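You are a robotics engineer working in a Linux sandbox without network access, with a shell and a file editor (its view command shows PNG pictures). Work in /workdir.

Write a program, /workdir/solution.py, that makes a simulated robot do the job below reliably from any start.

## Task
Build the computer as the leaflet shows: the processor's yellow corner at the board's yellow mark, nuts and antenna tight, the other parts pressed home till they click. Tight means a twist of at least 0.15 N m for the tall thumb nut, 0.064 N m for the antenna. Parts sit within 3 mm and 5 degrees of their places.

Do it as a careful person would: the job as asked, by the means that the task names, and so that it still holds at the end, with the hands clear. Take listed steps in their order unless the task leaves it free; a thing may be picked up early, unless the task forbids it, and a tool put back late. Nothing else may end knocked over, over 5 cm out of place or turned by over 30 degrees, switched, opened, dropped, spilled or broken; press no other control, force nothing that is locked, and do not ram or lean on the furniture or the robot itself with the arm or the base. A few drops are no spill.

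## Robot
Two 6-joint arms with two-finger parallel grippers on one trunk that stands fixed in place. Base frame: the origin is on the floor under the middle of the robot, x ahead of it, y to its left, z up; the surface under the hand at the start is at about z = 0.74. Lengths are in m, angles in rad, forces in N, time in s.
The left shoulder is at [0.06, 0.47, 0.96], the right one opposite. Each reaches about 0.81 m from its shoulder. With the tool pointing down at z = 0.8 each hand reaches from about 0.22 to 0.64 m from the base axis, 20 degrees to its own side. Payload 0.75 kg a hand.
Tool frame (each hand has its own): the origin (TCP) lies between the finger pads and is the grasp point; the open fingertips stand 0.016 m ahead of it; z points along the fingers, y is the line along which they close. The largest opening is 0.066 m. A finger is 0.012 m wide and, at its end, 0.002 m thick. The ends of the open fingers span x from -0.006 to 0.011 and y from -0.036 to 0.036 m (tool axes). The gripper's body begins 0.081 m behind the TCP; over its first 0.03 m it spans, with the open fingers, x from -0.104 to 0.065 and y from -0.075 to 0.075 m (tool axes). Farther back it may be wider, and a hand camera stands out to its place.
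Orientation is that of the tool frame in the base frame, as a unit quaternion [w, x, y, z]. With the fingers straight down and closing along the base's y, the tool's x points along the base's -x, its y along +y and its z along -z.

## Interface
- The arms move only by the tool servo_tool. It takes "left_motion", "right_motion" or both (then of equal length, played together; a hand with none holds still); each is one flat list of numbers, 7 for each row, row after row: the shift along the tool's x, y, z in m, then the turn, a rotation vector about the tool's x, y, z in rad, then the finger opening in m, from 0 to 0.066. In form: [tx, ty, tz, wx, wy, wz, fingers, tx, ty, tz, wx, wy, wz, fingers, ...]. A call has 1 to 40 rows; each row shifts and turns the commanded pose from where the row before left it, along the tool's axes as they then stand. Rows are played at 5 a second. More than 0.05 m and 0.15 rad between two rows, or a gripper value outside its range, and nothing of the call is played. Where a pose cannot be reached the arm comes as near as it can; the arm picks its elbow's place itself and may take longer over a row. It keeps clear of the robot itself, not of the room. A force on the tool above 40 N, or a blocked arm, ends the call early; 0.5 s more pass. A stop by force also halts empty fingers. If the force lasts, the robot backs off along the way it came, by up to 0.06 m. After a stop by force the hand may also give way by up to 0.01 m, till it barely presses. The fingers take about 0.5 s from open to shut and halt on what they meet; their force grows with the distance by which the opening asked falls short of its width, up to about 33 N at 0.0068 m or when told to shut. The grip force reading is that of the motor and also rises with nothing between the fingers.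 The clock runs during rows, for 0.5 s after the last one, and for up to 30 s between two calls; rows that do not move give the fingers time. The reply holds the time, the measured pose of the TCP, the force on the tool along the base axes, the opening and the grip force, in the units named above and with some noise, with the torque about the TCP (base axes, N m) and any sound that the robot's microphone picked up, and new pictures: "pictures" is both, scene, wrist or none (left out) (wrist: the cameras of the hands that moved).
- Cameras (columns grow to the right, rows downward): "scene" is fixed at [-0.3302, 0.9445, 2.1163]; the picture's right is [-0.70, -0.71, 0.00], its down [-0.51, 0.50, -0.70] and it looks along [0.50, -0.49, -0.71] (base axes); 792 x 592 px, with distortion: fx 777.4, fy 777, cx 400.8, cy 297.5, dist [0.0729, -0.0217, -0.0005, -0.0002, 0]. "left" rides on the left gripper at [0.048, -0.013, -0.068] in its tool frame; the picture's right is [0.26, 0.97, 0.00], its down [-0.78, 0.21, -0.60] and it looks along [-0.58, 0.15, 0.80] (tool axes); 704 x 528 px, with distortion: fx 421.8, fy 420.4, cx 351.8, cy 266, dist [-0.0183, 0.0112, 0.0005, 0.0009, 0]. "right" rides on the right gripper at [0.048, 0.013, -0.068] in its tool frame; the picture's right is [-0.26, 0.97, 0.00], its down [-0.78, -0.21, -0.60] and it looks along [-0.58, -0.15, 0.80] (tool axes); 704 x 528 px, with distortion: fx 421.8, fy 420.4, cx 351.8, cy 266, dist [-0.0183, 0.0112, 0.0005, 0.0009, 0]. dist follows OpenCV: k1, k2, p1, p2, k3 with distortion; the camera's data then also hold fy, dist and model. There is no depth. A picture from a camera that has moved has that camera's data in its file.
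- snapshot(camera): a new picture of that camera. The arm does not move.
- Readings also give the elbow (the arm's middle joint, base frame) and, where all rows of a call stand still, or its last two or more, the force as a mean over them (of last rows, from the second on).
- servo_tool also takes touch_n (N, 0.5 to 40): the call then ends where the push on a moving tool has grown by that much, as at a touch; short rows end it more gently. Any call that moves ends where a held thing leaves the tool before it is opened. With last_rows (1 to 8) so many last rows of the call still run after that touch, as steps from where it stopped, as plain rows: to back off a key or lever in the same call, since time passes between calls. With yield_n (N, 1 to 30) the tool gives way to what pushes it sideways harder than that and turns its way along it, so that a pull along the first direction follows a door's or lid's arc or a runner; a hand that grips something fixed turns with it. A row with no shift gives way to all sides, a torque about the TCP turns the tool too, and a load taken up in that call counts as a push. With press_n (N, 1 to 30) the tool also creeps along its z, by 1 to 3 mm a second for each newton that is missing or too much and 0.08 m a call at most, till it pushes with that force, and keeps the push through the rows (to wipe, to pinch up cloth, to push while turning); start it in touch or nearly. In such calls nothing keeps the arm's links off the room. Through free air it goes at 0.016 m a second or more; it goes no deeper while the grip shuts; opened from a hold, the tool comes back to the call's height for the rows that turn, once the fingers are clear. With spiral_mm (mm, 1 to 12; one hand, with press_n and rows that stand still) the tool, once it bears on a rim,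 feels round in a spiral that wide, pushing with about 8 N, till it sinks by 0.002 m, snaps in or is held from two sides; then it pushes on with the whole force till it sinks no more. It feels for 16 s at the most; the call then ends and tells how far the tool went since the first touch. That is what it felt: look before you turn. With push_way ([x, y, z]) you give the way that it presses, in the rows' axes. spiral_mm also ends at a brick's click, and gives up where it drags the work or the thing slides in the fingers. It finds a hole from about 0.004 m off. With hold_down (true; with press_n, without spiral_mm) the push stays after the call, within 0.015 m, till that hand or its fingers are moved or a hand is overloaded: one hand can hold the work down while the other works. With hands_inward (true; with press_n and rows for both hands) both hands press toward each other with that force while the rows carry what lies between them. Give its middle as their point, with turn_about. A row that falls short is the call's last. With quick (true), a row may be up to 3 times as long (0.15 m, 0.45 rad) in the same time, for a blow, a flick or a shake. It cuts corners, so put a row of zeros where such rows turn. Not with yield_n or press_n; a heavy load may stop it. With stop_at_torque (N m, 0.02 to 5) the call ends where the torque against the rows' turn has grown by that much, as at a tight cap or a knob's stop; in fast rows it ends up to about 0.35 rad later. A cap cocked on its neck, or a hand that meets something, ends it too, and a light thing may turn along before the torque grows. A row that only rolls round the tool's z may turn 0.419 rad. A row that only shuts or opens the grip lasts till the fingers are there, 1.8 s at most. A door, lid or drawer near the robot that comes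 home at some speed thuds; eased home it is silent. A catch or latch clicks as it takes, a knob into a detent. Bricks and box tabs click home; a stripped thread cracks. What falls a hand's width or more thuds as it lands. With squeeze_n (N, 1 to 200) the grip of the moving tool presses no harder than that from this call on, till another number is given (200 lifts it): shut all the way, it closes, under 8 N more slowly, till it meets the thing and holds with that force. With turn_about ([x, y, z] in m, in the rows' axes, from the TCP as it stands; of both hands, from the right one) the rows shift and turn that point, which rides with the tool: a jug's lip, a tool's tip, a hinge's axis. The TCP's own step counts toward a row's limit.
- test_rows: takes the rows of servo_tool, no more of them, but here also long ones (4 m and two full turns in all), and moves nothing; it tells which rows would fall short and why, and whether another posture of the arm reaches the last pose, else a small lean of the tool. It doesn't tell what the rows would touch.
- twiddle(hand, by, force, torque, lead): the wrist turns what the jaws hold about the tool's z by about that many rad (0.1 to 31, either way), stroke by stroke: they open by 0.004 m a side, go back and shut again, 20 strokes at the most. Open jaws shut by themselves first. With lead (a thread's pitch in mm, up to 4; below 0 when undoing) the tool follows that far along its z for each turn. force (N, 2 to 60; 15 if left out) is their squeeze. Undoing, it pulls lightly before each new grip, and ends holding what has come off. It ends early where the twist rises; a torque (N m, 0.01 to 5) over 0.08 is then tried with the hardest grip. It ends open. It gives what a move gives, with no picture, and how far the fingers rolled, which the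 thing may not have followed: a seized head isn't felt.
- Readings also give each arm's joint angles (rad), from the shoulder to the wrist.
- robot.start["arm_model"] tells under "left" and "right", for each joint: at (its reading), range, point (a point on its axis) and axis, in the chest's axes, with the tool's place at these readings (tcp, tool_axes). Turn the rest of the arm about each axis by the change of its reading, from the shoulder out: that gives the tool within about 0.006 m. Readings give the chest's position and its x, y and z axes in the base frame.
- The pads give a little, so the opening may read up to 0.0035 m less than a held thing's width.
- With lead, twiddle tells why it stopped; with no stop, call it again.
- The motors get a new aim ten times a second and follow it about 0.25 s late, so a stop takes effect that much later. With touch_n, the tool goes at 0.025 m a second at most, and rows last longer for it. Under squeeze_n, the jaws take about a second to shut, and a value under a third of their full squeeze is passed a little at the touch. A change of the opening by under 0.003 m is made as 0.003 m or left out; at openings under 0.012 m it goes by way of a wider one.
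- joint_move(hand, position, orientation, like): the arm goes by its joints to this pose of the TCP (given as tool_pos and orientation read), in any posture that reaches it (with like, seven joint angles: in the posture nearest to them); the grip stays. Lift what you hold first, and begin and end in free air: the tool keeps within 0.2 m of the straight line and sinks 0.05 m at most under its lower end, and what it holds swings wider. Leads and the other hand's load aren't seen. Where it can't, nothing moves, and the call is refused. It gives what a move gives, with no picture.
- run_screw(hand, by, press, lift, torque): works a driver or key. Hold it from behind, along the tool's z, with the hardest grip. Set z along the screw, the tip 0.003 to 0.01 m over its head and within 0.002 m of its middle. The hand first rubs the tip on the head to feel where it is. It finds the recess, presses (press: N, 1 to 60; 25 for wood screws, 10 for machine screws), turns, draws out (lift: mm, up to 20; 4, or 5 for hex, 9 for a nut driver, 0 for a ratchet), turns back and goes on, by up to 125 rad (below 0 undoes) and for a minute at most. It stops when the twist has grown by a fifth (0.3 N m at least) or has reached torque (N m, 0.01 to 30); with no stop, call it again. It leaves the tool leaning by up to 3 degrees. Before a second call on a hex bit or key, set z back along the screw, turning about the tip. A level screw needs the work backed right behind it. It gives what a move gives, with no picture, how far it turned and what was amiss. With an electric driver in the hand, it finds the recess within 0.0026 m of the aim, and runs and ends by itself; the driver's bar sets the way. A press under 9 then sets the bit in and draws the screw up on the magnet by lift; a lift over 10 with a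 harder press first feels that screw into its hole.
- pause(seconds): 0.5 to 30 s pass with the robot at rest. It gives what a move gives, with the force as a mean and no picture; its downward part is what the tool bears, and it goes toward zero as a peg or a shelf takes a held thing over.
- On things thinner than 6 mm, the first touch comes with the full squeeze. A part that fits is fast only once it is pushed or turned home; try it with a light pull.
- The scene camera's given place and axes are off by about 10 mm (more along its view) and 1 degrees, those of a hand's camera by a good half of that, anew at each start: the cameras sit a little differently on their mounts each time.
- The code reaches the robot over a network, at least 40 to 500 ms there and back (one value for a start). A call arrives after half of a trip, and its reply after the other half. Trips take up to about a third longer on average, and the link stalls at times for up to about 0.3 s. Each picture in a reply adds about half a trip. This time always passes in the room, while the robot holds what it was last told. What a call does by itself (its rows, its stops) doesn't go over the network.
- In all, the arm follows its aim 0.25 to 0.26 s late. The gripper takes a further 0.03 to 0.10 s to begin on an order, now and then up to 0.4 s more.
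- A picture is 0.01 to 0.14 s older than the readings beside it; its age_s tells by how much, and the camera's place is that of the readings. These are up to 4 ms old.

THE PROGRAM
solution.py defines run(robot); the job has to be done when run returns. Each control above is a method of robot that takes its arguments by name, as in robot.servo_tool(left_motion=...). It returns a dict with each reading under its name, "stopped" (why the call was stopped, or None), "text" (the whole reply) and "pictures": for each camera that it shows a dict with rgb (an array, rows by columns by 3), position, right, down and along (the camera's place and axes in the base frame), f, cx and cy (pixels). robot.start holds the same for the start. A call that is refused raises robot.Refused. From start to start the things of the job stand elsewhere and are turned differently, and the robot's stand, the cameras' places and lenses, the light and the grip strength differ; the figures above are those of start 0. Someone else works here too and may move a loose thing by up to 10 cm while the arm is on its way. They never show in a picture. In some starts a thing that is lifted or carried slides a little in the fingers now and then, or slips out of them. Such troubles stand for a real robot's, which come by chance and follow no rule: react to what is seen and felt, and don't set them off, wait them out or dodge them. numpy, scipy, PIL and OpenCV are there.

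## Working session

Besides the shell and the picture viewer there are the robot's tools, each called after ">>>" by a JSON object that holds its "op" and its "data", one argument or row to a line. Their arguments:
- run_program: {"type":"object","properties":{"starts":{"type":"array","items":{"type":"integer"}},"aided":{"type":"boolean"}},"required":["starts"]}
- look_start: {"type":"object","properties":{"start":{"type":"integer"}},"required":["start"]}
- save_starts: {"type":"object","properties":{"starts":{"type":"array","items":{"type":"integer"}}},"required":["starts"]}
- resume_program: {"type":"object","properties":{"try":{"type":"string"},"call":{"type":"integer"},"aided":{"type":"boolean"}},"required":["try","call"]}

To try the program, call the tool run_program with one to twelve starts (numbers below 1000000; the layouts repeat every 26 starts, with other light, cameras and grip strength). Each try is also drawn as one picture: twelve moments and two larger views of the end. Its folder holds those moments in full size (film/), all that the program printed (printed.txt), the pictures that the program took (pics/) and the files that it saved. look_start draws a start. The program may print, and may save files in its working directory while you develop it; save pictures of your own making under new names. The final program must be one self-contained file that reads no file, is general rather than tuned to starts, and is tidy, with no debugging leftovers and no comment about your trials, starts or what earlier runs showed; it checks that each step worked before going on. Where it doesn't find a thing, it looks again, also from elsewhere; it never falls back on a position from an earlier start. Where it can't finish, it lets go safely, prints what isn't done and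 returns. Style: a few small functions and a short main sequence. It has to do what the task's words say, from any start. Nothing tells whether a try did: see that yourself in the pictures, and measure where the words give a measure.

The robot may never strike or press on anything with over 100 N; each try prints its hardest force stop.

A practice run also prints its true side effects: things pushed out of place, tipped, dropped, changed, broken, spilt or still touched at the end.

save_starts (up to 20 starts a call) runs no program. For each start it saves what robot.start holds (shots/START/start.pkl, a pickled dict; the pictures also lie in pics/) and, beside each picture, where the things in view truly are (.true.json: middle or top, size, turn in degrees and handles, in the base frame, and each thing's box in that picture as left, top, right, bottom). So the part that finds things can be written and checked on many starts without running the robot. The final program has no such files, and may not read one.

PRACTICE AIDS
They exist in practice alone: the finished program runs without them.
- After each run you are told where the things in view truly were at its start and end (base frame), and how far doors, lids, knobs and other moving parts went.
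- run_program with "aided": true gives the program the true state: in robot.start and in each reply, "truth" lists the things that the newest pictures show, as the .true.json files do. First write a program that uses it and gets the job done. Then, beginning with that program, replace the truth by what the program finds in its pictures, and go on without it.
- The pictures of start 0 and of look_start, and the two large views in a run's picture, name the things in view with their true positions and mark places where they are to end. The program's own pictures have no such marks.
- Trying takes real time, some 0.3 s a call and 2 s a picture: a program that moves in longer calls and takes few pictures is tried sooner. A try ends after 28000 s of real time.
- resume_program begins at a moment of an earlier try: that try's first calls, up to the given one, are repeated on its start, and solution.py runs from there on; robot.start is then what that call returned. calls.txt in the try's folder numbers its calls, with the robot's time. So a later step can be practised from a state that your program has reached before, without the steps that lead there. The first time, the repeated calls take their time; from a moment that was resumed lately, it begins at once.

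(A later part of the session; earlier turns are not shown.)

```bash
cd /workdir && cat src/j_* src/k_*
```

```text
# ---------------------------------------------------------------- taking and moving things

TIP, PAD = np.array([3.6, 0, 17.6]) * MM, 7.6 * MM
BENDS = {"graphics card": 0.46, "cooler": 0.1}


def pinch(point, heading, lean):
    """The tool's pose with the lowest corner of its fingertips at a point."""
    return shift(*point) @ shift(z=5 * MM * abs(np.sin(lean))) @ pointing(heading, lean) @ shift(*-TIP)


def up(T, height):
    return shift(z=height) @ T


def hang(part, parent, doubt):
    part.put(parent, inv(parent.pose()) @ part.pose(), doubt)


def grips(thing, height, at_end=False):
    """The poses of the tool, in a thing's frame, that hold it across its narrow way, with their lean and the width held."""
    for heading in np.arange(0, 360, 90 if thing.turns else 30) * DEG:
        along, across, _ = (thing.section(height) @ rot(Z * heading)).T
        across = across[along < along.min() + 0.02] if at_end else across
        if np.ptp(across) < thing.width + MM:
            point = rot(Z * heading) @ ((along.min() + 7 * MM) * at_end, (across.min() + across.max()) / 2, height)
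            for lean in np.arange(-35, 66, 5) * DEG:
                on_axis = shift(z=height + PAD) @ pointing(heading, lean) @ shift(z=PAD - TIP[2])
                yield pinch(point, heading, lean) if thing.turns else on_axis, lean, np.ptp(across)


def seats(part):
    count = part.turns or 12
    return [part.seat @ turn(Z, 2 * np.pi * k / count) for k in range(count)]


def strain(arm, T, lift, bend=0.0):
    """Grows as the arm nears the trunk or the ends of its joints, at a pose or over it. `bend` is kept spare in the elbow."""
    q = np.array([arm.angles(T), arm.angles(up(T, lift))])
    spare = np.minimum(q - LIMITS[0] - bend * np.eye(6)[2], LIMITS[1] - q).min(0)
    if spare.min() <= 0:
        return np.inf
    room = arm.world.trunk.shape.distance(apply(T, arm.shape.corners)).min()
    return np.sum(np.maximum(0, 1 - spare / 0.6) ** 2) + 0.05 * abs(q[0, 5]) + 25 * max(0, 0.07 - room)


def plan(part):
    """The best grip and seat with which the arm has reach and room at both ends, or None."""
    arm, board, options = part.arm, part.world.board, []
    for grip, lean, _ in grips(part, part.height):
        T = part.pose() @ grip
        cost = strain(arm, T, 0.05, BENDS.get(part.name, 0)) + (lean ** 2 + np.arccos(np.clip(-T[2, 2], -1, 1)) ** 2) / 2
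        if cost < np.inf and abs(T[2, 1]) < 0.42 and T[2, 2] < -0.3:
            options += [(cost + strain(arm, board.pose() @ seat @ grip, 0.05), grip, seat) for seat in seats(part)]
    room = options and Clearance(arm, [part], min(OPEN, part.width + 0.012))
    for cost, grip, seat in sorted(options, key=lambda option: option[0]):
        if cost < np.inf and min(room(arm.angles(T @ grip)) for T in (part.pose(), board.pose() @ seat)) > -2 * MM:
            return grip, seat


def reach_for(thing, grip, gap):
    """Brings the open fingers round a thing, to the pose `grip` in its frame, looking on the way."""
    arm, tip = thing.arm, apply(thing.pose() @ grip, TIP)[2]
    rise = apply(thing.pose(), thing.shape.corners)[:, 2].max() - tip
    arm.grip = OPEN
    travel(arm, up(thing.pose() @ grip, thing.root().summit() - tip + 0.03))
    sight(thing)
    arm.grip = gap
    arm.glide(up(thing.pose() @ grip, rise + 0.008))
    sight(thing)
    arm.steer(up(thing.pose() @ grip, rise + 0.006), TIP, 1.0 * MM, 3 * MM)
    arm.glide(up(thing.pose() @ grip, 1 * MM), 0.006)
    arm.steer(thing.pose() @ grip, TIP, 0.8 * MM, 0.7 * MM)
    DEBUG_SAY("at grip", show(inv(thing.pose() @ grip) @ arm.pose()))


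def shut_on(thing, least, most):
    thing.arm.fingers(0)
    thing.arm.play(rest=2)
    st("shut", thing.arm)
    if not least < thing.arm.gap < most:
        raise Failed("the fingers have missed the " + thing.name)


def pick(part, grip):
    """Takes a part and lifts it. The processor goes by its lid: the fingertips first settle on the ledge round it."""
    arm, by_lid = part.arm, part is part.world.chip
    reach_for(part, up(grip, 2 * MM * by_lid), opening(part.width))
    if by_lid:
        arm.fingers(part.width + 2.5 * MM)
        st("narrow", arm)
        arm.bear(part.pose() @ grip, 1.5, TIP)
        DEBUG_SAY("on ledge", show(inv(part.pose() @ grip) @ arm.pose()))
    shut_on(part, part.width - 4.5 * MM, part.width + 1.2 * MM)
    held = moved(grip, twist_of(inv(part.pose() @ grip) @ arm.pose()) * (1, 0, not by_lid, 0, 1, 0))
    part.put(arm, inv(held), adjoint(held) @ spread(np.array([1.0, 0.5, 1.0]), np.array([1, 1.5, 1])))
    arm.haul(up(arm.pose(), 0.036), 0.013)


def skewed(grip, angle):
    point = apply(grip, TIP)
    return shift(*point) @ turn(Z, angle) @ shift(*-point) @ grip


def opening(width, skew=0.0):
    return min(OPEN, width + 0.018 + 0.04 * abs(skew))


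def way(start, goal):
    return [moved(start, twist_of(inv(start) @ goal) * k / 6) for k in range(1, 7)]


def slide(thing, goal, handle, grip, width, skew=0.0):
    """Draws a thing to a goal by a handle; fingers that come `skew` to the handle turn it as they shut."""
    arm = thing.arm
    reach_for(handle, skewed(grip, skew), opening(width, skew))
    shut_on(handle, EMPTY, width + 6 * MM)
    hold = inv(thing.pose()) @ handle.pose() @ grip
    arm.haul(goal @ hold, 0.02)
    arm.bear(arm.pose())
    there = arm.pose() @ inv(hold)
    thing.put(thing.world.top, on_table(*there[:2, 3], yaw_of(there)), planar(4, 3))
    arm.fingers(width + 0.014)
    arm.glide(up(arm.pose(), thing.summit() - apply(arm.pose(), TIP)[2] + 0.02))
    sight(thing)
    DEBUG_SAY("slid", thing.name, show(inv(goal) @ thing.pose()), "from home", show(inv(thing.home) @ thing.pose()))
    if norm((goal - thing.pose())[:2, 3]) > 0.02:
        raise Failed("the " + thing.name + " has not come along")


def handhold(thing, goal):
    """The best hold for sliding a light thing to a goal, on it or on the nearest card in it: handle, grip, width and skew, or None."""
    arm, options = thing.arm, []
    handle = thing if thing.width < OPEN else thing.family()[-1]
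    heights = [handle.height] * 2 + [handle.shape.high[2] - 6 * MM, 0.5 * MM] * isinstance(thing, Part)
    for rank, height in enumerate(heights):
        for grip, lean, width in grips(handle, height, rank > 0):
            there = goal @ inv(thing.pose()) @ handle.pose() @ grip
            cost = 0.3 * rank + lean ** 2 + strain(arm, there, 0.05)
            for skew in np.array([0, 10, -10, 16, -16, 25, -25]) * DEG if cost < np.inf else ():
                T = handle.pose() @ skewed(grip, skew)
                options.append((cost + strain(arm, T, 0.05) + 6 * skew ** 2, T, there, height, grip, width, skew))
    for cost, T, there, height, grip, width, skew in sorted(options, key=lambda option: option[0]):
        if cost < np.inf and all(map(arm.reaches, way(T, there))):
            if Clearance(arm, gap=opening(width, skew))(arm.angles(T)) > min(1.5 * MM, height - MM):
                DEBUG_SAY("move", thing.name, cost, show(grip @ turn(Y, np.pi)), skew / DEG, show(inv(thing.home) @ goal))
                return handle, grip, width, skew


def astray(thing, T):
    """How far a pose is from a thing's home; 1 is as far as it may be left."""
    return norm([norm((T - thing.home)[:2, 3]) / 0.045, wrap(yaw_of(T) - yaw_of(thing.home)) / (26 * DEG)], 8)


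def slides(thing, goal, but=None):
    """Tells whether a thing gets to a goal without meeting others."""
    least = min(0.008, elbow_room(thing, thing.pose(), but) - 0.002)
    return all(elbow_room(thing, T, but) > least for T in way(thing.pose(), goal))


def places(thing, xs, ys, angles):
    """Poses round a thing's home, the nearest first."""
    goals = [shift(x, y) @ thing.home @ turn(Z, angle * DEG) for x, y, angle in itertools.product(xs, ys, angles)]
    return sorted(goals, key=lambda T: astray(thing, T))


def bring_near(part):
    """Slides a part, or its rack, to where the arm can take it; with its last part a rack goes back as far as it can."""
    root = part.root()

    def within_reach(T, spare):
        here, found = root.local, True
        for slack in (-5 * DEG, 5 * DEG):
            root.local = shift(spare) @ T @ turn(Z, slack)
            found = found and plan(part)
        root.local = here
        return found

    last = root in part.world.racks and root is not part.world.holder and root.family()[1:] == [part]
    if root is part.world.board or plan(part) and not (last and astray(root, root.pose()) > 1):
        return
    for spare in (0.035, 0.012) if root is part else [0.012]:
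        for goal in places(root, np.arange(0, -0.13, -0.02), (0, 0.03 * part.arm.sign), range(-60, 61, 6)):
            hold = slides(root, goal) and within_reach(goal, spare) and handhold(root, goal)
            if hold:
                return slide(root, goal, *hold)


def handy(desk, T):
    """Tells whether the hands can point straight down at the seats of a board that lies at T."""
    return all(part.arm.angles(up(T @ part.seat, 0.085) @ pointing(0))[2] > 0.72 for part in desk.parts if part.twist or part.name == "heat sink")


def draw_board(desk):
    """Pulls the board near by the rib of its long card slot, along the way for which the holder has to yield least."""
    board, holder, options = desk.board, desk.holder, []
    if handy(desk, shift(-0.012) @ board.pose()):
        return
    asides = [holder.pose()] + [T for T in places(holder, (0, -0.015, 0.015), np.arange(0, -0.15, -0.004), (0, 12, -12)) if slides(holder, T)]
    for y, angle in itertools.product((0, 0.01, 0.02, 0.03), (0, -5, -10, -14)):
        for goal in (shift(x, y) @ board.pose() @ turn(Z, angle * DEG) for x in np.arange(0, -0.3, -0.01)):
            if handy(desk, goal):
                break
        path = way(board.pose(), goal)
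        aside = next((T for T in asides if all(apart(board.shape, B, holder.shape, T) > 0.006 for B in path[::-1])), asides[0])
        cost = max(astray(holder, aside), 0.7) + 2 * y - 0.015 * angle + 3 * max(0, 0.4 - goal[0, 3])
        options.append((cost + 9 * (not slides(board, goal, holder)), goal, aside))
    cost, goal, aside = min(options, key=lambda option: option[0])
    if norm((aside - holder.pose())[:3, 3]) > 0.005:
        hold = handhold(holder, aside)
        if not hold:
            raise Lost(holder, "I cannot get hold of the ")
        slide(holder, aside, *hold)
        park(desk.right)
    slide(board, goal, board, pinch((-0.09, -0.021, (PCB + 1.5) * MM), -np.pi / 2, 0.5), 0.009)


# ---------------------------------------------------------------- putting parts in

PITCH, FRICTION = 1 * MM, 0.06


def over(part, height):
    """The tool's pose with the part that far over its seat."""
    return up(part.world.board.pose() @ part.seat, height) @ inv(part.local)


def offset(part):
    return inv(part.world.board.pose() @ part.seat) @ part.pose()


def inspect(part):
    """Looks at a part and the board with both hands' cameras; gives the part's height over its seat."""
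    desk = part.world
    before = offset(part)
    views = desk.views(*[arm for arm in (desk.other(part.arm), part.arm) if arm is part.arm or norm((arm.pose() - part.pose())[:3, 3]) < 0.3])
    if not desk.fit(desk.board, *views):
        raise Lost(desk.board)
    share = desk.fit(part, *views)
    DEBUG_SEEN(part, part.seat, before, share)
    if not share:
        raise Failed("I have lost sight of the " + part.name)
    return offset(part)[2, 3]


def inside(part):
    """Tells whether a part that was set down has gone below the rim of its seat."""
    height, aside = inspect(part), norm(offset(part)[:2, 3])
    if part.depth > 4 * MM:
        return height < part.depth - 1.5 * MM
    return height < part.depth - 1.2 * MM or part.clicks and aside < 0.8 * MM or part.world.clicked


def enter(part, attempt):
    """Lines the held part up with its seat and lowers it in; where it lands on the rim, feels for the way in."""
    arm, foot = part.arm, part.local[:3, 3]
    arm.glide(over(part, part.depth + 0.004), 0.006)
    for height in (2.5 * MM, 1.5 * MM):
        inspect(part)
        arm.steer(over(part, part.depth + height), foot, 0.35 * MM, 0.8 * MM)
    arm.bear(over(part, max(0, part.depth - 5 * MM)), 3, foot)
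    if inside(part):
        return True
    if norm(offset(part)[:2, 3]) > 2 * MM or part is part.world.chip or not attempt and not part.clicks:
        return False
    arm.feel_about(2 + attempt / 3)
    return inside(part)


def press(part):
    """Pushes a part down its seat, and harder and harder till it clicks; tells whether it is home."""
    arm, foot = part.arm, part.local[:3, 3]
    for _ in range(6):
        if offset(part)[2, 3] > 7 * MM:
            arm.bear(over(part, offset(part)[2, 3] - 5 * MM), 4, foot)
            inspect(part)
    for force in (5, 11, 17, 22, 27, 32) if part.clicks else [5]:
        if not part.world.clicked:
            arm.bear(over(part, 0), force, foot)
            st("press %d" % force, arm)
    return part.world.clicked if part.clicks else inspect(part) < 1.5 * MM


def regrip(part):
    """Opens, winds the wrist back and grips a screwed part again, round its axis."""
    arm, top = part.arm, part.pose() @ shift(z=part.height + TIP[2]) @ pointing(0)

    def centre(within):
        arm.steer(top @ turn(Z, yaw_of(inv(top) @ arm.pose())) @ shift(-MM), TIP * Z, within, 1.6 * within)

    arm.bear(arm.pose())
    arm.fingers(part.width + 0.01)
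    centre(2.5 * MM)
    arm.roll(-2.7, rest=1)
    centre(0.6 * MM)
    arm.fingers(0)


def tighten(part):
    """Turns on in small steps; tells whether the wrist felt more than the twist that is needed."""
    arm, felt = part.arm, [0.0, 0.0]
    while len(felt) < 12 and sorted(felt)[-2] < 1.2 * part.twist + FRICTION and arm.gap > part.width - 3 * MM:
        reply = arm.roll(arm.q[5] + arm.lag[5] + 0.45 * part.twist, rest=3, touching=True)
        felt.append(-links(arm.shoulder, arm.q)[0][:3, 2] @ reply[arm.name + "_torque"])
    DEBUG_SAY("twists", np.round(felt, 2), arm.gap)
    return sorted(felt)[-2] > part.twist + FRICTION


def screw(part):
    """Runs a part down its thread, stroke by stroke and slowly toward the end, until the wrist feels the twist that it needs."""
    arm, height, stalled, limit = part.arm, offset(part)[2, 3], False, max(0.7 * part.twist, 0.07)
    park(arm.world.other(arm))
    for _ in range(20):
        part.put(arm.world.board, up(part.seat, height), spread(0.5, 0.5))
        regrip(part)
        start, reply = arm.q[5], arm.roll(2.7, 0.145 if stalled or height < 2 * MM else 0.4, stop_at_torque=limit, rest=1)
        height = max(0.0, height - (arm.q[5] - start) / (2 * np.pi) * PITCH)
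        DEBUG_SAY("stroke", arm.q[5] - start, height, arm.gap, true_of(arm.world, part)[:1])
        tight = reply["stopped"] and stalled and arm.q[5] - start < 2 and (limit > part.twist or tighten(part))
        if arm.gap < part.width - 4 * MM:
            raise Failed("the fingers have slipped off the " + part.name)
        if tight:
            return part.put(arm.world.board, part.seat, spread(0.5, 0.5))
        stalled = bool(reply["stopped"])
    raise Failed("the " + part.name + " does not get tight")


def let_go(part, onto):
    arm = part.arm
    arm.bear(arm.pose())
    hang(part, onto, spread(0.7, 1))
    arm.fingers(min(OPEN, part.width + 0.012))
    arm.glide(up(arm.pose(), part.summit() - apply(arm.pose(), TIP)[2] + 0.02))


def mount(part):
    """Carries the held part to its seat and, with the other hand's camera watching, puts it in."""
    arm, desk = part.arm, part.world
    travel(arm, over(part, part.depth + 0.025))
    watch(desk.other(arm), part, up(desk.board.pose() @ part.seat, part.depth), 5 * part.mounts)
    part.mounts += 1
    inspect(part)
    desk.clicked = False
    if not any(enter(part, attempt) and (part.twist or press(part)) for attempt in range(5)):
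        raise Failed("the " + part.name + " does not go in")


def check(part):
    """Looks whether a part has stayed in its seat after the fingers let go."""
    part.done = False
    if inspect(part) > 2.6 * MM or norm(offset(part)[:2, 3]) > 3 * MM or offset(part)[2, 2] < np.cos(7 * DEG):
        raise Failed("the " + part.name + " does not sit right")
    part.done = True
```

```bash
cd /workdir && cat src/h_* src/i_* src/l_*
```

```text
# ---------------------------------------------------------------- the desk and what is on it

class Failed(Exception):
    pass


class Hopeless(Exception):
    pass


class Lost(Failed):
    """A thing is not where it was thought to be."""

    def __init__(self, thing, message="I have lost the "):
        super().__init__(message + thing.name)
        self.thing = thing.guises[0]


class Thing(Body):
    """Something on the table that `arm` deals with, gripped `height` mm over its foot; it looks the same `turns` ways round."""

    def __init__(self, desk, name, solids, arm, turns=2, height=5):
        super().__init__(desk, name, solids)
        self.arm, self.turns, self.home, self.guises = arm, turns, None, [self]
        self.height = height * MM
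        self.width = np.ptp(self.section(self.height), axis=0)[:2].min()

    def section(self, height):
        """The corners of the pieces that rise above a height."""
        return np.concatenate([s.corners for s in self.shape.solids if s.corners[:, 2].max() > height])

    def root(self):
        """The rack or board that it stands in, or else itself."""
        return self.parent if isinstance(self.parent, Thing) else self

    def summit(self):
        """The height of its highest point, or of what stands in it."""
        return apply(self.pose(), self.whole().corners)[:, 2].max()

    def doubts(self):
        if self.parent is self.arm:
            slight, slid = spread(np.array([4, 2, 4]), np.array([4, 7, 4])) / 10, spread(np.array([4, 0.5, 5]), np.array([1.5, 9, 1.5]))
            return [adjoint(inv(self.local)) @ doubt for doubt in (slight, slid)]
        return [planar(0.4, 0.2), planar(10, 5)] if self.parent is self.world.top else [spread(0.4, 0.7), spread(2.5, 4)]


class Part(Thing):
    """It goes to `seat` on the board, `depth` mm into it, where it clicks, lies loose or is screwed on with `twist`."""

    def __init__(self, desk, name, solids, arm, seat, depth, height, turns=2, rack=None, rest=(0, 0, 0), twist=0.0, clicks=True):
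        super().__init__(desk, name, solids, arm, turns, height)
        self.seat, self.depth = shift(*np.multiply(seat[:3], MM)) @ turn(Z, seat[3] * DEG), depth * MM
        self.twist, self.clicks, self.done = twist, clicks and not twist, False
        self.origin, self.mounts = None, 0
        if rack:
            self.put(rack, shift(*np.multiply(rest[:3], MM)) @ turn(Z, rest[3] * DEG), spread(0.3, 0.4))


class Fallen(Thing):
    """Stands in for a part for as long as that lies on its side, at the pose `lie`."""

    def __init__(self, part, lie):
        super().__init__(part.world, part.name, [solid.placed(lie) for solid in part.shape.solids], part.arm, 1, 3)
        self.part, self.lie, self.guises = part, lie, part.guises
        self.guises.append(self)

    def known(self):
        return self.part.parent is self and super().known()

    def put(self, parent, local, doubt):
        super().put(parent, local, doubt)
        self.part.put(self, self.lie, spread(0.1, 0.1))


def kit(desk):
    """The racks, and the parts in the order of the leaflet."""
    left, right = desk.arms
    racks = chip_rack, sticks, drives, plugs, cards = [
        Thing(desk, "processor stand", pedestal(), left, 1, 2), Thing(desk, "memory rack", memory_rack(), left, 1),
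        Thing(desk, "drive rack", drive_rack(), right), Thing(desk, "holder", holder(), right, 1), Thing(desk, "card rack", card_rack(), right, 1)]
    parts = [Part(desk, "processor", processor(), left, (0, 0, 22.8, 0), 3, 2.9, 1, chip_rack, (0, 0, 16, 0), clicks=False),
             Part(desk, "cooler", cooler(), left, (0, 0, 29, 0), 14, 14, clicks=False),
             *[Part(desk, "thumb nut", nut(), left, (x, 0, 33, 0), 10, 27, 0, twist=0.15) for x in (STUD, -STUD)],
             Part(desk, "fan", fan(), left, (0, 0, 57, 0), 1, 4, 4)]
    for name, colour, slot_y, rack_y in (("white", WHITE, -58, -19), ("white", WHITE, 58, 57), ("red", RED, -81, -57), ("red", RED, 81, 19)):
        parts.append(Part(desk, name + " memory stick", memory(colour), left, (-2, slot_y, PCB, 0), 7, 21, 2, sticks, (0, rack_y, 5, 0)))
    parts += [Part(desk, "drive", drive(), right, (19.9, -151.4 + 15.5 * s, 10.6, 0), 22.3, 78, 2, drives, (0, 24 * s, 4, 0)) for s in (1, -1)]
    parts += [Part(desk, "flash stick", flash(), right, (-80.1, -155, 11, 0), 12, 32, 2, plugs, (0, 30, 4, 0)),
              Part(desk, "heat sink", heat_sink(), right, (-122, -96.1, PCB, 0), 2.6, 5),
              Part(desk, "antenna", antenna(), right, (-140.1, -155, 21, 0), 7, 40, 0, plugs, (0, -30, 15, 0), twist=0.064),
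              Part(desk, "graphics card", graphics_card(), right, (-90, 20, PCB, 0), 7, 52, 1, cards, (26, 0, 5, 0)),
              Part(desk, "sound card", sound_card(), right, (-150, 35, PCB, 0), 7, 32, 1, cards, (-36, 0, 5, 0))]
    for part in parts[2:4]:
        Fallen(part, shift(z=11.1 * MM) @ turn(Y, 81.3 * DEG) @ shift(z=-34.6 * MM))
    return racks, parts


class Desk(World):
    def __init__(self, robot):
        super().__init__()
        self.robot, self.arms, self.gains, self.lenses, self.clicked = robot, [], {}, {}, False
        self.top = Body(self, "table")
        self.top.put(None, np.eye(4), adjoint(on_table(0.5, 0, 0)) @ spread(np.array([0, 0, 0.7]), np.array([0.05, 0.05, 0])))
        self.trunk = Body(self, "robot", trunk())
        self.trunk.put(None, np.eye(4), spread(0, 0))
        self.arms = self.left, self.right = Arm(self, "left"), Arm(self, "right")
        self.board = Thing(self, "board", board(), self.left, 1)
        self.racks, self.parts = kit(self)
        self.chip, self.chip_stand, self.holder = self.parts[0], self.racks[0], self.racks[3]

    def other(self, arm):
        return self.right if arm is self.left else self.left

    def call(self, name, **arguments):
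        try:
            reply = getattr(self.robot, name)(**arguments)
        except self.robot.Refused as error:
            raise Failed("a move was refused: " + str(error)) from error
        for arm in self.arms:
            arm.read(reply)
        self.clicked |= any(line.startswith("heard") and ("snap" in line or "click" in line) for line in reply["text"].splitlines())
        DEBUG_CALL(self, name, arguments, reply)
        for part in self.held():
            if part.arm.gap < max(part.width - 0.006, 0.002):
                part.put(self.top, part.pose(), planar(8, 8))
                raise Lost(part)
        return reply

    def held(self):
        return [part for part in self.parts if part.parent is part.arm]

    def standing(self):
        return [b for b in self.bodies if b.parent is self.top and b.known()]

    def views(self, *arms):
        """New pictures of these arms' cameras."""
        reply = self.call("servo_tool", pictures="wrist", **{arm.name + "_motion": [0.0] * 6 + [arm.grip] for arm in arms})
        return [self.view(arm.camera, reply) for arm in arms]

    def view(self, camera, reply):
        """A camera's picture, in colours scaled so that the table shows its usual one."""
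        picture = reply["pictures"][camera.name]
        view = View(picture, camera.pose(), self.gains.get(camera, 1.0), camera)
        if camera not in self.gains:
            pixels = np.stack(np.meshgrid(*[np.arange(4, n, 8) for n in view.size]), -1).reshape(-1, 2)
            x, y, _ = view.ground(pixels, 0).T
            colours = view.rgb[pixels[:, 1], pixels[:, 0]][(x > 0.2) & (x < 0.8) & (np.abs(y) < 0.65)]
            colours = colours[colours.sum(1) > 0.7 * np.percentile(colours.sum(1), 85)]
            self.gains[camera] = np.array(TABLE) / np.median(colours, 0)
            view.rgb *= np.float32(self.gains[camera])
        self.lenses[camera] = view
        return view


# ---------------------------------------------------------------- finding things

def sight(thing):
    """Fits a thing, and what it stands in, to a new picture of its arm's camera."""
    desk, root = thing.world, thing.root()
    view, = desk.views(thing.arm)
    share = desk.fit(root, view)
    if thing is not root:
        share += desk.fit(thing, view, doubts=thing.doubts()[:1 + int(share < 0.5)], least=0.5)
    if not share:
        raise Lost(root)


def apart(shape, T, other, place):
    """The gap between the footprints of two shapes; below zero where they overlap."""
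    gaps = []
    for a, b, between in ((shape, other, inv(T) @ place), (other, shape, inv(place) @ T)):
        corners = apply(between, b.corners)[:, :2]
        gaps += [*(corners.min(0) - a.high[:2]), *(a.low[:2] - corners.max(0))]
    return max(gaps)


def elbow_room(thing, T, but=None):
    return min([apart(thing.shape, T, b.shape, b.pose()) for b in thing.world.standing() if b not in (thing, but)], default=1.0)


def yellow_corner(view, chip):
    """The quarter turns that bring the processor's yellow corner to where a picture shows it."""
    quarters = [turn(Z, k * np.pi / 2) for k in range(4)]
    marks = np.array([apply(inv(view.camera.pose()) @ chip.pose() @ T, np.array([-11.5, 11.5, 6]) * MM) for T in quarters])
    DEBUG_SAY("yellow", view.sample(view.pixels(marks), 1.0) @ (1, 1, -2))
    return quarters[np.argmax(view.sample(view.pixels(marks), 1.0) @ (1, 1, -2))]


def guesses(view, thing, guises):
    """Where a thing's colours show on the table: the guise, its parent and pose, the doubt of that, and how well the colours fit."""
    desk, scene = thing.world, thing.world.scene()
    for guise in guises:
        shape, view.T = guise.whole(), view.camera.pose()
        for score, T in spot(view, shape, np.arange(0, 360 / (guise.turns or 360), 15) * DEG, scene, 4):
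            shown, whole = Edges(view, [(shape, T)] + scene), Edges(view, [(shape, T)], margin=-300)
            if score > 0.5 and elbow_room(guise, T) > -0.012 and shown.count > 0.7 * whole.count:
                yield guise, desk.top, T, planar(30 if thing is desk.board else 8, 8), score


def recognise(view, thing, haunts=()):
    """Searches a picture for a thing, at its haunts and wherever its colours show, and takes the place where its edges fit best."""
    desk, best = thing.world, 1.25
    before = after = desk.estimate()
    options = [(thing, *haunt, 0.62) for haunt in haunts] + list(guesses(view, thing, thing.guises if haunts else [thing]))
    for guise, parent, local, doubt, score in options:
        guise.put(parent, local, doubt)
        share = desk.measure(view, guise, 0.55)
        DEBUG_SAY("recognise", thing.name, guise is thing, parent.name, share, float(score), local[:2, 3], round(yaw_of(local) / DEG))
        if share >= 0.55 and share + score > best:
            guise.home = guise.pose()
            best, after = share + score, desk.estimate()
        desk.restore(before)
    desk.restore(after)
    if thing.known() and thing in (desk.chip, desk.chip_stand):
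        thing.put(thing.parent, thing.local @ yellow_corner(view, desk.chip), planar(8, 8) if thing.parent is desk.top else spread(2, 3))
        desk.fit(thing, view)
        thing.home = thing.pose()


def overviews(arm, points):
    """Takes pictures of these places on the table from high up, then again from other angles, and fits what is known."""
    for distance, elevation, skip in ((0.36, 65, 0), (0.3, 55, 3), (0.3, 75, 5)):
        for x, y in points:
            poses = list(lookouts(arm, np.array([x, y, TABLE_Z]), [distance, distance - 0.04], [elevation, elevation - 12]))
            if poses:
                travel(arm, poses[skip % len(poses)])
                view, = arm.world.views(arm)
                for thing in arm.world.standing():
                    arm.world.fit(thing, view, doubts=[planar(0.4, 0.2)], least=0.55)
                yield view


def beat(arm):
    """Places that between them take in an arm's side of the table."""
    return [(x, y * arm.sign) for x, y in ((0.45, 0.3), (0.68, 0.3), (0.58, 0.48), (0.35, 0.15))]


def find(arm, things, points, haunts=()):
    for thing in things:
        thing.put(arm.world.top, None, spread(0, 0))
    for view in overviews(arm, points):
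        for thing in things:
            if not thing.known():
                recognise(view, thing, haunts)
        if all(thing.known() for thing in things):
            return
    raise Hopeless("I cannot find the " + ", ".join(thing.name for thing in things if not thing.known()))


def find_again(thing):
    """Searches round a thing's last place. A dropped part may be back where it was, or on the board; a moved rack's home moves along."""
    desk, last, home, haunts = thing.world, thing.pose(), thing.home, []
    arm, (x, y) = desk.other(thing.arm) if len(thing.arm.family()) > 1 else thing.arm, last[:2, 3]
    if isinstance(thing, Part) and thing.origin:
        below = inv(desk.board.pose()) @ on_table(x, y, yaw_of(last), (PCB + 4) * MM)
        haunts = [(*thing.origin, spread(3, 5)), (desk.board, thing.seat, spread(3, 5))]
        haunts += [(desk.board, below, spread(8, 8))] * bool(desk.board.shape.distance(below[None, :3, 3]) < 0.015)
    find(arm, [thing], [(x, y), (x - 0.08, y + 0.05), (x + 0.06, y - 0.05), *beat(arm)], haunts)
    if not isinstance(thing, Part):
        thing.home = thing.local @ inv(last) @ home


def calibrate(arm):
    """Learns how a hand's camera sits from how it shows the fingers; starts anew where a second picture does not agree."""
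    desk, mount = arm.world, arm.camera.local
    desk.fit(arm, desk.view(arm.camera, desk.robot.start))
    park(arm)
    arm.fingers(0.025)
    for least in (0.55, 0.6, 0.5, 0.35):
        if desk.fit(arm, *desk.views(arm)) > least:
            return arm.fingers(OPEN)
        arm.camera.put(arm, mount, MOUNT)
        arm.roll(arm.q[5] + 0.6, rest=1)
    raise Hopeless("the " + arm.name + " camera does not show the fingers")


def survey(desk):
    """Learns what the joints are off by from the board, and where everything stands."""
    find(desk.left, [desk.board], [(0.55, 0.08), (0.45, 0.0), (0.65, 0.1)])
    for arm in desk.arms:
        list(itertools.islice(overviews(arm, [apply(desk.board.pose(), (-0.06, -0.03, 0))[:2]]), 3))
        things = [t for t in desk.racks + desk.parts if t.arm is arm and t.root() is t]
        find(arm, sorted(things, key=lambda thing: -thing.width), beat(arm))
        park(arm)


# ---------------------------------------------------------------- the job

def fetch(part):
    """Takes a part up; one that is already on its thread is only reached for."""
    bring_near(part)
    found = plan(part)
    if not found:
        raise Lost(part.root(), "I cannot reach the ")
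    grip, part.seat = found
    DEBUG_SAY("plan", show(grip @ turn(Y, np.pi)), yaw_of(part.seat) / DEG, *[part.arm.angles(T @ grip).round(2) for T in (part.pose(), part.world.board.pose() @ part.seat)])
    if part.twist and part.parent is part.world.board:
        return reach_for(part, grip, opening(part.width))
    part.origin = part.parent, part.local
    pick(part, grip)
    DEBUG_KEEP(part.world, "picked", part)


def install(part):
    if not part.done:
        park(part.world.other(part.arm))
        if part.parent is not part.arm:
            fetch(part)
        if part.parent is part.arm:
            mount(part)
        if part.twist:
            screw(part)
        part.done = True
        let_go(part, part.world.board)
    if not part.twist:
        check(part)
    DEBUG_KEEP(part.world, "placed", part)


def withdraw(arm):
    """Stops pushing, opens an empty hand and lifts the hand a little."""
    arm.bear(arm.pose())
    if len(arm.family()) == 1 and arm.gap > EMPTY:
        arm.fingers(min(OPEN, arm.gap + 0.014))
    arm.play(arm.rows_to([raised(arm, arm.q, min(arm.pose()[2, 3] + 0.05, 1.0))], 0.008))


def persist(desk, step, *arguments):
    """Does a step; after a mishap, gets the hands clear, looks again and starts the step anew."""
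    mishap = None
    for _ in range(6):
        try:
            for arm in desk.arms if mishap else ():
                withdraw(arm)
            if isinstance(mishap, Lost):
                find_again(mishap.thing)
            return step(*arguments)
        except Failed as error:
            DEBUG_TELL("mishap", error)
            DEBUG_KEEP(desk, "mishap")
            mishap = error
    raise mishap


def hands_off(desk):
    """Sets a part that is still held down where it came from, and takes the hands out of the way."""
    for arm in desk.arms:
        withdraw(arm)
    for part in desk.held():
        park(desk.other(part.arm))
        parent, local = part.origin
        place = parent.pose() @ local @ inv(part.local)
        travel(part.arm, up(place, 0.04))
        part.arm.steer(up(place, 0.02), part.local[:3, 3])
        part.arm.bear(place, 2, part.local[:3, 3])
        let_go(part, parent)
    for arm in desk.arms:
        park(arm)


def build(desk):
    for part in desk.parts:
        DEBUG_SAY("=====", part.name)
        persist(desk, install, part)


def run(robot):
    desk = Desk(robot)
    try:
        for arm in desk.arms:
            persist(desk, calibrate, arm)
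        persist(desk, survey, desk)
        DEBUG_KEEP(desk, "surveyed")
        persist(desk, draw_board, desk)
        DEBUG_KEEP(desk, "drawn")
        build(desk)
    except (Failed, Hopeless) as error:
        tell("Stopped:", error)
    try:
        persist(desk, hands_off, desk)
    except (Failed, Hopeless) as error:
        tell("The hands are not clear:", error)
    left = [part.name for part in desk.parts if not part.done]
    tell("Not done: " + ", ".join(left) if left else "The computer is built.")
```

```bash
cd /workdir && cat src/a_* src/d_* src/e_*
```

```text
"""Builds the toy computer of the leaflet with two soft arms and their hand cameras.

Every part, the board and the fingers are known as 3D shapes. Fitting their edges to the hand
camera's pictures tells where a part stands, how it sits in the fingers and where its seat is.
"""
import copy
import itertools

import cv2
import numpy as np
from scipy.spatial.transform import Rotation

MM, DEG = 1e-3, np.pi / 180
TABLE_Z = 0.74
X, Y, Z = np.eye(3)
norm = np.linalg.norm


# ---------------------------------------------------------------- poses

def rot(vector):
    return cv2.Rodrigues(np.asarray(vector, float))[0]


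def rotvec(R):
    return Rotation.from_matrix(R[:3, :3]).as_rotvec()


def pose(R=np.eye(3), p=(0, 0, 0)):
    T = np.eye(4)
    T[:3, :3], T[:3, 3] = R, p
    return T


def shift(x=0.0, y=0.0, z=0.0):
    return pose(p=(x, y, z))


def turn(axis, angle):
    return pose(rot(axis * angle))


def inv(T):
    return pose(T[:3, :3].T, -T[:3, :3].T @ T[:3, 3])


def apply(T, points):
    return np.asarray(points) @ T[:3, :3].T + T[:3, 3]


def twist_of(T):
    return np.r_[T[:3, 3], rotvec(T)]


def moved(T, twist):
    """T shifted and turned along its own axes."""
    return T @ pose(rot(twist[3:]), twist[:3])


def adjoint(T):
    """Maps a small twist in T's own axes to the same motion in the axes that T is given in."""
    R, p = T[:3, :3], T[:3, 3]
    return np.block([[R, np.cross(p, R.T).T], [np.zeros((3, 3)), R]])


def yaw_of(T):
    return np.arctan2(T[1, 0] - T[0, 1], T[0, 0] + T[1, 1])


def on_table(x, y, yaw, z=0.0):
    return shift(x, y, TABLE_Z + z) @ turn(Z, yaw)


def wrap(angle, period=2 * np.pi):
    return (angle + period / 2) % period - period / 2


def spread(mm, degrees):
    """Standard deviations of a twist, one column for each of its six ways."""
    return np.diag(np.r_[np.ones(3) * mm * MM, np.ones(3) * degrees * DEG])


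# ---------------------------------------------------------------- seeing

CHROMA = 2.0 * np.eye(3) - 1.0 / 3


class View:
    """One picture without its distortion. T is the camera's pose in the base frame."""

    def __init__(self, picture, T, gain=1.0, camera=None):
        self.T, self.camera = T, camera
        self.f, self.c = np.array([picture["f"], picture["fy"]]), np.array([picture["cx"], picture["cy"]])
        K = np.array([[self.f[0], 0, self.c[0]], [0, self.f[1], self.c[1]], [0, 0, 1]])
        self.size = np.array(picture["rgb"].shape[1::-1])
        maps = cv2.initUndistortRectifyMap(K, np.array(picture["dist"], float), None, K, tuple(self.size), cv2.CV_32F)
        rgb = cv2.remap(np.float32(picture["rgb"]), *maps, cv2.INTER_CUBIC, borderMode=cv2.BORDER_REPLICATE)
        self.rgb = np.float32(rgb * gain)
        self.blurs = {}

    def blurred(self, sigma):
        if sigma not in self.blurs:
            self.blurs[sigma] = cv2.GaussianBlur(self.rgb, (0, 0), sigma) @ np.float32(CHROMA)
        return self.blurs[sigma]

    def sample(self, pixels, sigma):
        flat = np.float32(pixels.reshape(len(pixels), -1, 2))
        colours = cv2.remap(self.blurred(sigma), flat, None, cv2.INTER_LINEAR, borderMode=cv2.BORDER_REPLICATE)
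        return colours.reshape(*pixels.shape[:-1], 3)

    def pixels(self, points):
        """Where points given in the camera's axes appear."""
        return points[..., :2] / np.maximum(points[..., 2:], 1e-3) * self.f + self.c

    def rays(self, pixels):
        return np.c_[(pixels - self.c) / self.f, np.ones(len(pixels))]

    def ground(self, pixels, height):
        """Where pixels lie on a level plane that far above the table."""
        rays = self.rays(pixels) @ self.T[:3, :3].T
        return self.T[:3, 3] + rays * ((TABLE_Z + height - self.T[2, 3]) / np.minimum(rays[:, 2], -1e-3))[:, None]

    def inside(self, pixels, margin=4):
        return np.all((pixels > margin) & (pixels < self.size - 1 - margin), -1)


def render(view, scene, pixels):
    """Nearness (1 / depth), colour and owner of what `scene`, pairs of shape and pose, shows at pixels."""
    rays = view.rays(pixels)
    near, owner = np.zeros(len(rays)), np.full(len(rays), -1)
    colour = np.tile(np.array(TABLE, float), (len(rays), 1))
    u, v = np.ascontiguousarray(pixels.T)
    for index, (shape, T) in enumerate(scene):
        C = inv(view.T) @ T
        eye, corners = inv(C)[:3, 3], apply(C, shape.corners)
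        seen = view.pixels(corners)
        low, high = np.minimum.reduceat(seen, shape.first_corner), np.maximum.reduceat(seen, shape.first_corner)
        shown = np.maximum.reduceat(corners[:, 2], shape.first_corner) > 0
        shown &= np.all((high > pixels.min(0)) & (low < pixels.max(0)), 1)
        for k in np.flatnonzero(shown):
            solid = shape.solids[k]
            mine = np.flatnonzero((u > low[k, 0]) & (u < high[k, 0]) & (v > low[k, 1]) & (v < high[k, 1]))
            room = solid.offsets - solid.normals @ eye
            front = room < 0
            if not len(mine) or not front.any():
                continue
            w = (solid.normals @ C[:3, :3].T / room[:, None]) @ rays[mine].T
            enter = w[front].min(0)
            hit = enter > np.maximum(w[~front].max(0), near[mine])
            up = (solid.normals[front] @ T[2, :3])[w[front][:, hit].argmin(0)]
            near[mine[hit]], owner[mine[hit]] = enter[hit], index
            colour[mine[hit]] = solid.colour * (0.68 + 0.32 * np.maximum(up, -0.5))[:, None]
    return near, colour, owner


class Edges:
    """Points on the visible edges of the first body of a scene, with the step in colour expected across them."""

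    def __init__(self, view, scene, spacing=4.0, most=900, margin=4):
        shape, T = scene[0]
        C = inv(view.T) @ T
        facing = (shape.offsets < shape.normals @ inv(C)[:3, 3])[shape.edge_faces].sum(1)
        ends = apply(C, shape.edges)
        ids = np.flatnonzero((facing > 0) & (facing <= shape.looks))
        depth = np.maximum(ends[ids, :, 2].mean(1), 0.04)
        length = norm(ends[ids, 1] - ends[ids, 0], axis=1) / depth * view.f[0]
        count = np.clip(np.round(length / spacing), length > 1.5, 150).astype(int)
        along = (np.arange(count.sum()) - np.repeat(np.cumsum(count) - count, count) + 0.5) / np.repeat(count, count)
        ids = np.repeat(ids, count)
        way = ends[ids, 1] - ends[ids, 0]
        points = ends[ids, 0] + way * along[:, None]
        pixels = view.pixels(points)
        tangent = view.pixels(points + way * 1e-3) - pixels
        across = tangent[:, ::-1] * (-1, 1) / (norm(tangent, axis=1)[:, None] + 1e-12)
        keep = np.flatnonzero((points[:, 2] > 0.015) & view.inside(pixels, margin))
        step = np.zeros((len(points), 3))
        if len(keep):
            p, a = pixels[keep], across[keep]
            near, colour, owner = render(view, scene, np.r_[p, p + 1.2 * a, p - 1.2 * a])
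            near, colour, owner = near.reshape(3, -1), colour.reshape(3, -1, 3), owner.reshape(3, -1)
            step[keep] = (colour[1] - colour[2]) @ CHROMA
            clear = (near[0] * (points[keep, 2] - 0.2 * MM) < 1) & np.any(owner[1:] == 0, 0)
            keep = keep[clear & (norm(step[keep], axis=1) > 0.15 * colour[1:].mean((0, 2)) + 12)]
        if len(keep) > most:
            keep = keep[np.linspace(0, len(keep) - 1, most).astype(int)]
        self.points, self.across, self.step = apply(inv(C), points[keep]), across[keep], step[keep]
        self.ids, self.along, self.count = ids[keep], along[keep], len(keep)

    def response(self, change):
        """How well changes in colour (edge points first, colour last) agree with the expected steps."""
        size = norm(self.step, axis=1)
        along = np.einsum("n...c,nc->n...", change, np.float32(self.step / size[:, None]))
        agreement = along / (np.sqrt(np.einsum("...c,...c", change, change)) + 4)
        return (along.T / size).T * np.abs(agreement)

    def flow(self, view, C):
        """Pixels of the points with the body at C in the camera's axes, and their change per twist."""
        points = apply(C, self.points)
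        n = self.across * view.f / points[:, 2:]
        pull = np.c_[n, -np.sum(n * points[:, :2], 1) / points[:, 2]] @ C[:3, :3]
        return view.pixels(points), np.c_[pull, np.cross(self.points, pull)]

    def match(self, view, pixels, reach):
        """Distance across each edge to the best step in the picture, and how good that step is."""
        offsets = np.arange(-reach - 1.5, reach + 1.6, 0.5)
        line = view.sample(pixels[:, None] + self.across[:, None] * offsets[:, None], 0.7)
        offsets, score = offsets[2:-2], self.response(line[:, 4:] - line[:, :-4])
        left, middle, right = score[:, :-2], score[:, 1:-1], score[:, 2:]
        peaks = np.clip(middle / 0.22, 0, 1) * (middle >= left) * (middle > right)
        best = np.argmax((peaks + 0.3 * middle * (peaks > 0)) * np.exp(-0.5 * (offsets[1:-1] / reach) ** 2), 1)
        left, middle, right, peaks = [a[np.arange(self.count), best] for a in (left, middle, right, peaks)]
        fine = 0.25 * (left - right) / np.minimum(left - 2 * middle + right, -1e-6)
        return offsets[1:-1][best] + np.clip(fine, -0.25, 0.25), peaks * view.inside(pixels)


def search(view, scene, freedom):
    """The pose, within the spread `freedom` about its present one, at which the first body's edges fit best."""
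    T, rng = scene[0][1], np.random.default_rng(0)
    edges = Edges(view, scene, 5.0, 220, -30)
    if edges.count < 10:
        return T
    C = inv(view.T) @ T
    sways, ways = np.linalg.svd(edges.flow(view, C)[1] @ freedom / np.sqrt(edges.count), full_matrices=False)[1:]
    if norm(sways) < 1.2:
        return T
    freedom, pool, scale, width = freedom @ ways.T, np.zeros((1, 6)), np.ones(6), np.clip(norm(sways) / 3, 1.0, 12)
    tries = 12000 if sways[2] > 12 else 1200
    while True:
        pool = np.r_[pool, pool[rng.integers(len(pool), size=tries)] + rng.normal(size=(tries, 6)) * scale * (sways > 0.5)]
        twists = pool @ freedom.T
        turned = C[:3, :3] @ Rotation.from_rotvec(twists[:, 3:]).as_matrix()
        points = (edges.points @ turned.reshape(-1, 3).T).reshape(edges.count, -1, 3) + apply(C, twists[:, :3])
        pixels, across = view.pixels(points), edges.across[:, None] * max(width, 1.2)
        sigma = max(0.7, round(width * 0.6))
        change = view.sample(pixels + across, sigma) - view.sample(pixels - across, sigma)
        score = np.clip(edges.response(change) / 0.4, -0.3, 1).mean(0) - 0.003 * np.sum(pool ** 2, 1)
        pool = pool[np.argsort(-score)[:20]]
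        if width < 0.9:
            return moved(T, freedom @ pool[0])
        scale = np.minimum(0.6, 1.2 * width / (sways + 1e-6))
        width, tries = width * 0.65, np.clip(tries // 2, 400, 2000)


def refine(view, scene, freedom, prior):
    """Fits the first body of the scene, which may leave `prior` by the twist freedom @ u with u ~ N(0, 1).

    Gives the share of its edge points that fit, their number, u and the covariance of u.
    """
    u = np.linalg.solve(freedom, twist_of(inv(prior) @ scene[0][1]))
    for step, reach in enumerate((4, 2.5, 1.5, 1.5)):
        edges = Edges(view, scene) if step % 2 == 0 else edges
        if not edges.count:
            return 0.0, 0, u, np.eye(6)
        pixels, flow = edges.flow(view, inv(view.T) @ scene[0][1])
        (distance, good), J, du = edges.match(view, pixels, reach), flow @ freedom, 0 * u
        for _ in range(6):
            weight = 0.5 * good / (1 + ((distance - J @ du) / (0.45 * reach)) ** 2) ** 2
            normal = J.T @ (J * weight[:, None]) + np.eye(6)
            du = np.linalg.solve(normal, J.T @ (weight * distance) - u)
        u = u + du
        scene[0] = (scene[0][0], moved(prior, freedom @ u))
    return np.mean(good * (np.abs(distance) < 1.2)), edges.count, u, np.linalg.inv(normal)


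def hues(rgb):
    """Colours in units in which about 1 is a clear difference, whatever the shade."""
    total = rgb.sum(-1) + 60
    return np.stack([np.log(total) / 0.4, (rgb[..., 0] - rgb[..., 1]) / total / 0.05, (rgb[..., 1] - rgb[..., 2]) / total / 0.05], -1)


def likeness(seen, expected):
    size = 1 + 0.2 * norm(expected[..., 1:], axis=-1)
    return np.exp(-0.5 * np.sum((seen - expected) ** 2, -1) / size ** 2)


def stencil(view, shape, T):
    """Points (in its own axes) that show a shape and the table round it, their hues and their weights."""
    corners = view.pixels(apply(inv(view.T) @ T, shape.corners))
    low, high = corners.min(0), corners.max(0)
    grid = np.stack(np.meshgrid(*np.linspace(low - 0.2 * (high - low), high + 0.2 * (high - low), 22).T), -1).reshape(-1, 2)
    near, colour, owner = render(view, [(shape, T)], grid)
    on = owner == 0
    points = np.where(on[:, None], apply(view.T, view.rays(grid) / np.maximum(near, 1e-3)[:, None]), view.ground(grid, 0))
    round_it = cv2.dilate(np.uint8(on).reshape(22, 22), np.ones((5, 5))).ravel() > on
    kind = np.unique(np.round(hues(colour) / 2), axis=0, return_inverse=True)[1].ravel()
    weight = on / np.sqrt(np.bincount(kind)[kind])
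    weight = 0.7 * weight / max(weight.sum(), 1e-9) + 0.3 * round_it / max(round_it.sum(), 1)
    keep = np.flatnonzero(weight)[::2]
    return apply(inv(T), points[keep]), hues(colour[keep]), weight[keep] / weight[keep].sum()


def spot(view, shape, yaws, scene, count=3):
    """The likeliest poses of a shape on the table by the colours of a picture, where `scene` hides nothing."""
    step = np.clip(np.min((shape.high - shape.low)[:2]) / 7, 4 * MM, 16 * MM)
    places = np.stack(np.meshgrid(np.arange(0.2, 0.9, step), np.arange(-0.7, 0.7, step), TABLE_Z), -1).reshape(-1, 3)
    pixels = view.pixels(apply(inv(view.T), places + (shape.high + shape.low) * Z / 2))
    shown = view.inside(pixels) & (norm(places - view.T[:3, 3], axis=1) < 0.62)
    places, pixels = places[shown], pixels[shown]
    colours = hues(cv2.GaussianBlur(view.rgb, (0, 0), 1.0))
    busy = cv2.dilate(np.uint8(likeness(colours, hues(np.array(TABLE))) < 0.6), np.ones((7, 7)))
    places = places[busy[tuple(np.int32(pixels).T[::-1])] > 0]
    grid = np.stack(np.meshgrid(*[np.arange(0, n, 4.0) for n in view.size]), -1)
    free = render(view, scene, grid.reshape(-1, 2))[2].reshape(grid.shape[:2]) < 0
    colours[..., 0] += 99 * (cv2.resize(np.uint8(free), tuple(view.size), interpolation=cv2.INTER_NEAREST) == 0)
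    cells, found = np.unique(np.round(places / 0.25), axis=0, return_inverse=True)[1].ravel(), []
    for here in (places[cells == k] for k in np.unique(cells)):
        for yaw in yaws:
            points, expected, weight = stencil(view, shape, on_table(*here.mean(0)[:2], yaw))
            pixels = view.pixels(apply(inv(view.T), points @ rot(Z * yaw).T) + (here @ view.T[:3, :3])[:, None])
            seen = cv2.remap(colours, np.float32(pixels), None, cv2.INTER_NEAREST, borderValue=99)
            score = (likeness(seen, np.float32(expected)) + 0.35 * (seen[..., 0] > 90)) @ weight
            found += [(score[k], *here[k, :2], yaw) for k in np.argsort(-score)[:30]]
    best = []
    for score, x, y, yaw in sorted(found, reverse=True):
        if len(best) < count and all(norm((x, y) - T[:2, 3]) > 4 * step or abs(wrap(yaw - yaw_of(T))) > 1 for _, T in best):
            best.append((score, on_table(x, y, yaw)))
    return best


# ---------------------------------------------------------------- what is known, and how well

def planar(mm, degrees):
    return spread(np.array([mm, mm, 0]), np.array([0, 0, degrees]))


class Body:
    """Something rigid whose pose `local` in the frame of its parent is estimated."""

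    def __init__(self, world, name, solids=None):
        self.world, self.name, self.shape = world, name, solids and Shape(solids)
        self.parent = self.local = None
        self.slots = slice(len(world.cov), len(world.cov) + 6)
        world.cov = np.pad(world.cov, (0, 6))
        world.bodies.append(self)

    def put(self, parent, local, doubt):
        self.parent, self.local = parent, local
        self.world.cov[self.slots], self.world.cov[:, self.slots] = 0, 0
        self.loosen(doubt)

    def loosen(self, doubt):
        self.world.cov[self.slots, self.slots] += doubt @ doubt.T

    def doubts(self):
        """By how much it may have moved since it was last seen: as a rule, and at worst."""
        return [spread(0, 0)]

    def correct(self, change):
        self.local = moved(self.local, change)

    def known(self):
        return self.local is not None and (self.parent is None or self.parent.known())

    def pose(self):
        return self.parent.pose() @ self.local if self.parent else self.local

    def jacobian(self):
        """Its twist, in its own axes, for a change of the whole estimate."""
        J = adjoint(inv(self.local)) @ self.parent.jacobian() if self.parent else np.zeros((6, len(self.world.cov)))
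        J[:, self.slots] += np.eye(6)
        return J

    def family(self):
        """The body and what stands in it or is held by it."""
        return [self] + [b for b in self.world.bodies if b.parent is self and b.shape and b.local is not None]

    def whole(self):
        return Shape(self.shape.solids + [s.placed(b.local) for b in self.family()[1:] for s in b.shape.solids])


class World:
    """A Kalman filter over the poses of all things, the arms' joint errors and the cameras' mounts."""

    def __init__(self):
        self.bodies, self.cov = [], np.zeros((0, 0))

    def scene(self, without=()):
        return [(b.shape, b.pose()) for b in self.bodies if b.shape and b.known() and b not in without]

    def estimate(self):
        return self.cov.copy(), [dict(vars(b)) for b in self.bodies]

    def restore(self, estimate):
        self.cov = estimate[0].copy()
        for body, state in zip(self.bodies, estimate[1]):
            vars(body).update(state)

    def measure(self, view, body, least):
        """Searches a picture for a body; gives the share of its edges that fit, and learns from them if it is at least `least`."""
        view.T, T = view.camera.pose(), body.pose()
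        scene = [(body.whole(), T)] + self.scene(body.family())
        J = body.jacobian() - adjoint(inv(T) @ view.T) @ view.camera.jacobian()
        freedom = np.linalg.cholesky(J @ self.cov @ J.T + spread(0.1, 0.04) ** 2)
        scene[0] = (scene[0][0], search(view, scene, freedom))
        share, count, u, left = refine(view, scene, freedom, T)
        DEBUG(view, scene, body, share, count, u)
        share *= count >= 20 and norm(u) < 6
        if share >= least:
            gain = np.linalg.solve(freedom, J @ self.cov).T
            self.cov = self.cov - gain @ (np.eye(6) - left) @ gain.T
            for b in self.bodies:
                if b.local is not None:
                    b.correct(gain[b.slots] @ u)
        return share

    def fit(self, body, *views, doubts=None, least=0.35):
        """Fits a body to pictures of one moment, allowing for the least doubt that explains them; gives the best share, or 0."""
        before = after = self.estimate()
        best = [0.0]
        for doubt in doubts or body.doubts():
            if np.mean(best) < 0.65:
                body.loosen(doubt)
                shares = [self.measure(view, body, least) for view in views]
                if max(shares) >= least and np.mean(shares) > 1.15 * np.mean(best):
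                    best, after = shares, self.estimate()
                self.restore(before)
        self.restore(after)
        return max(best)
```

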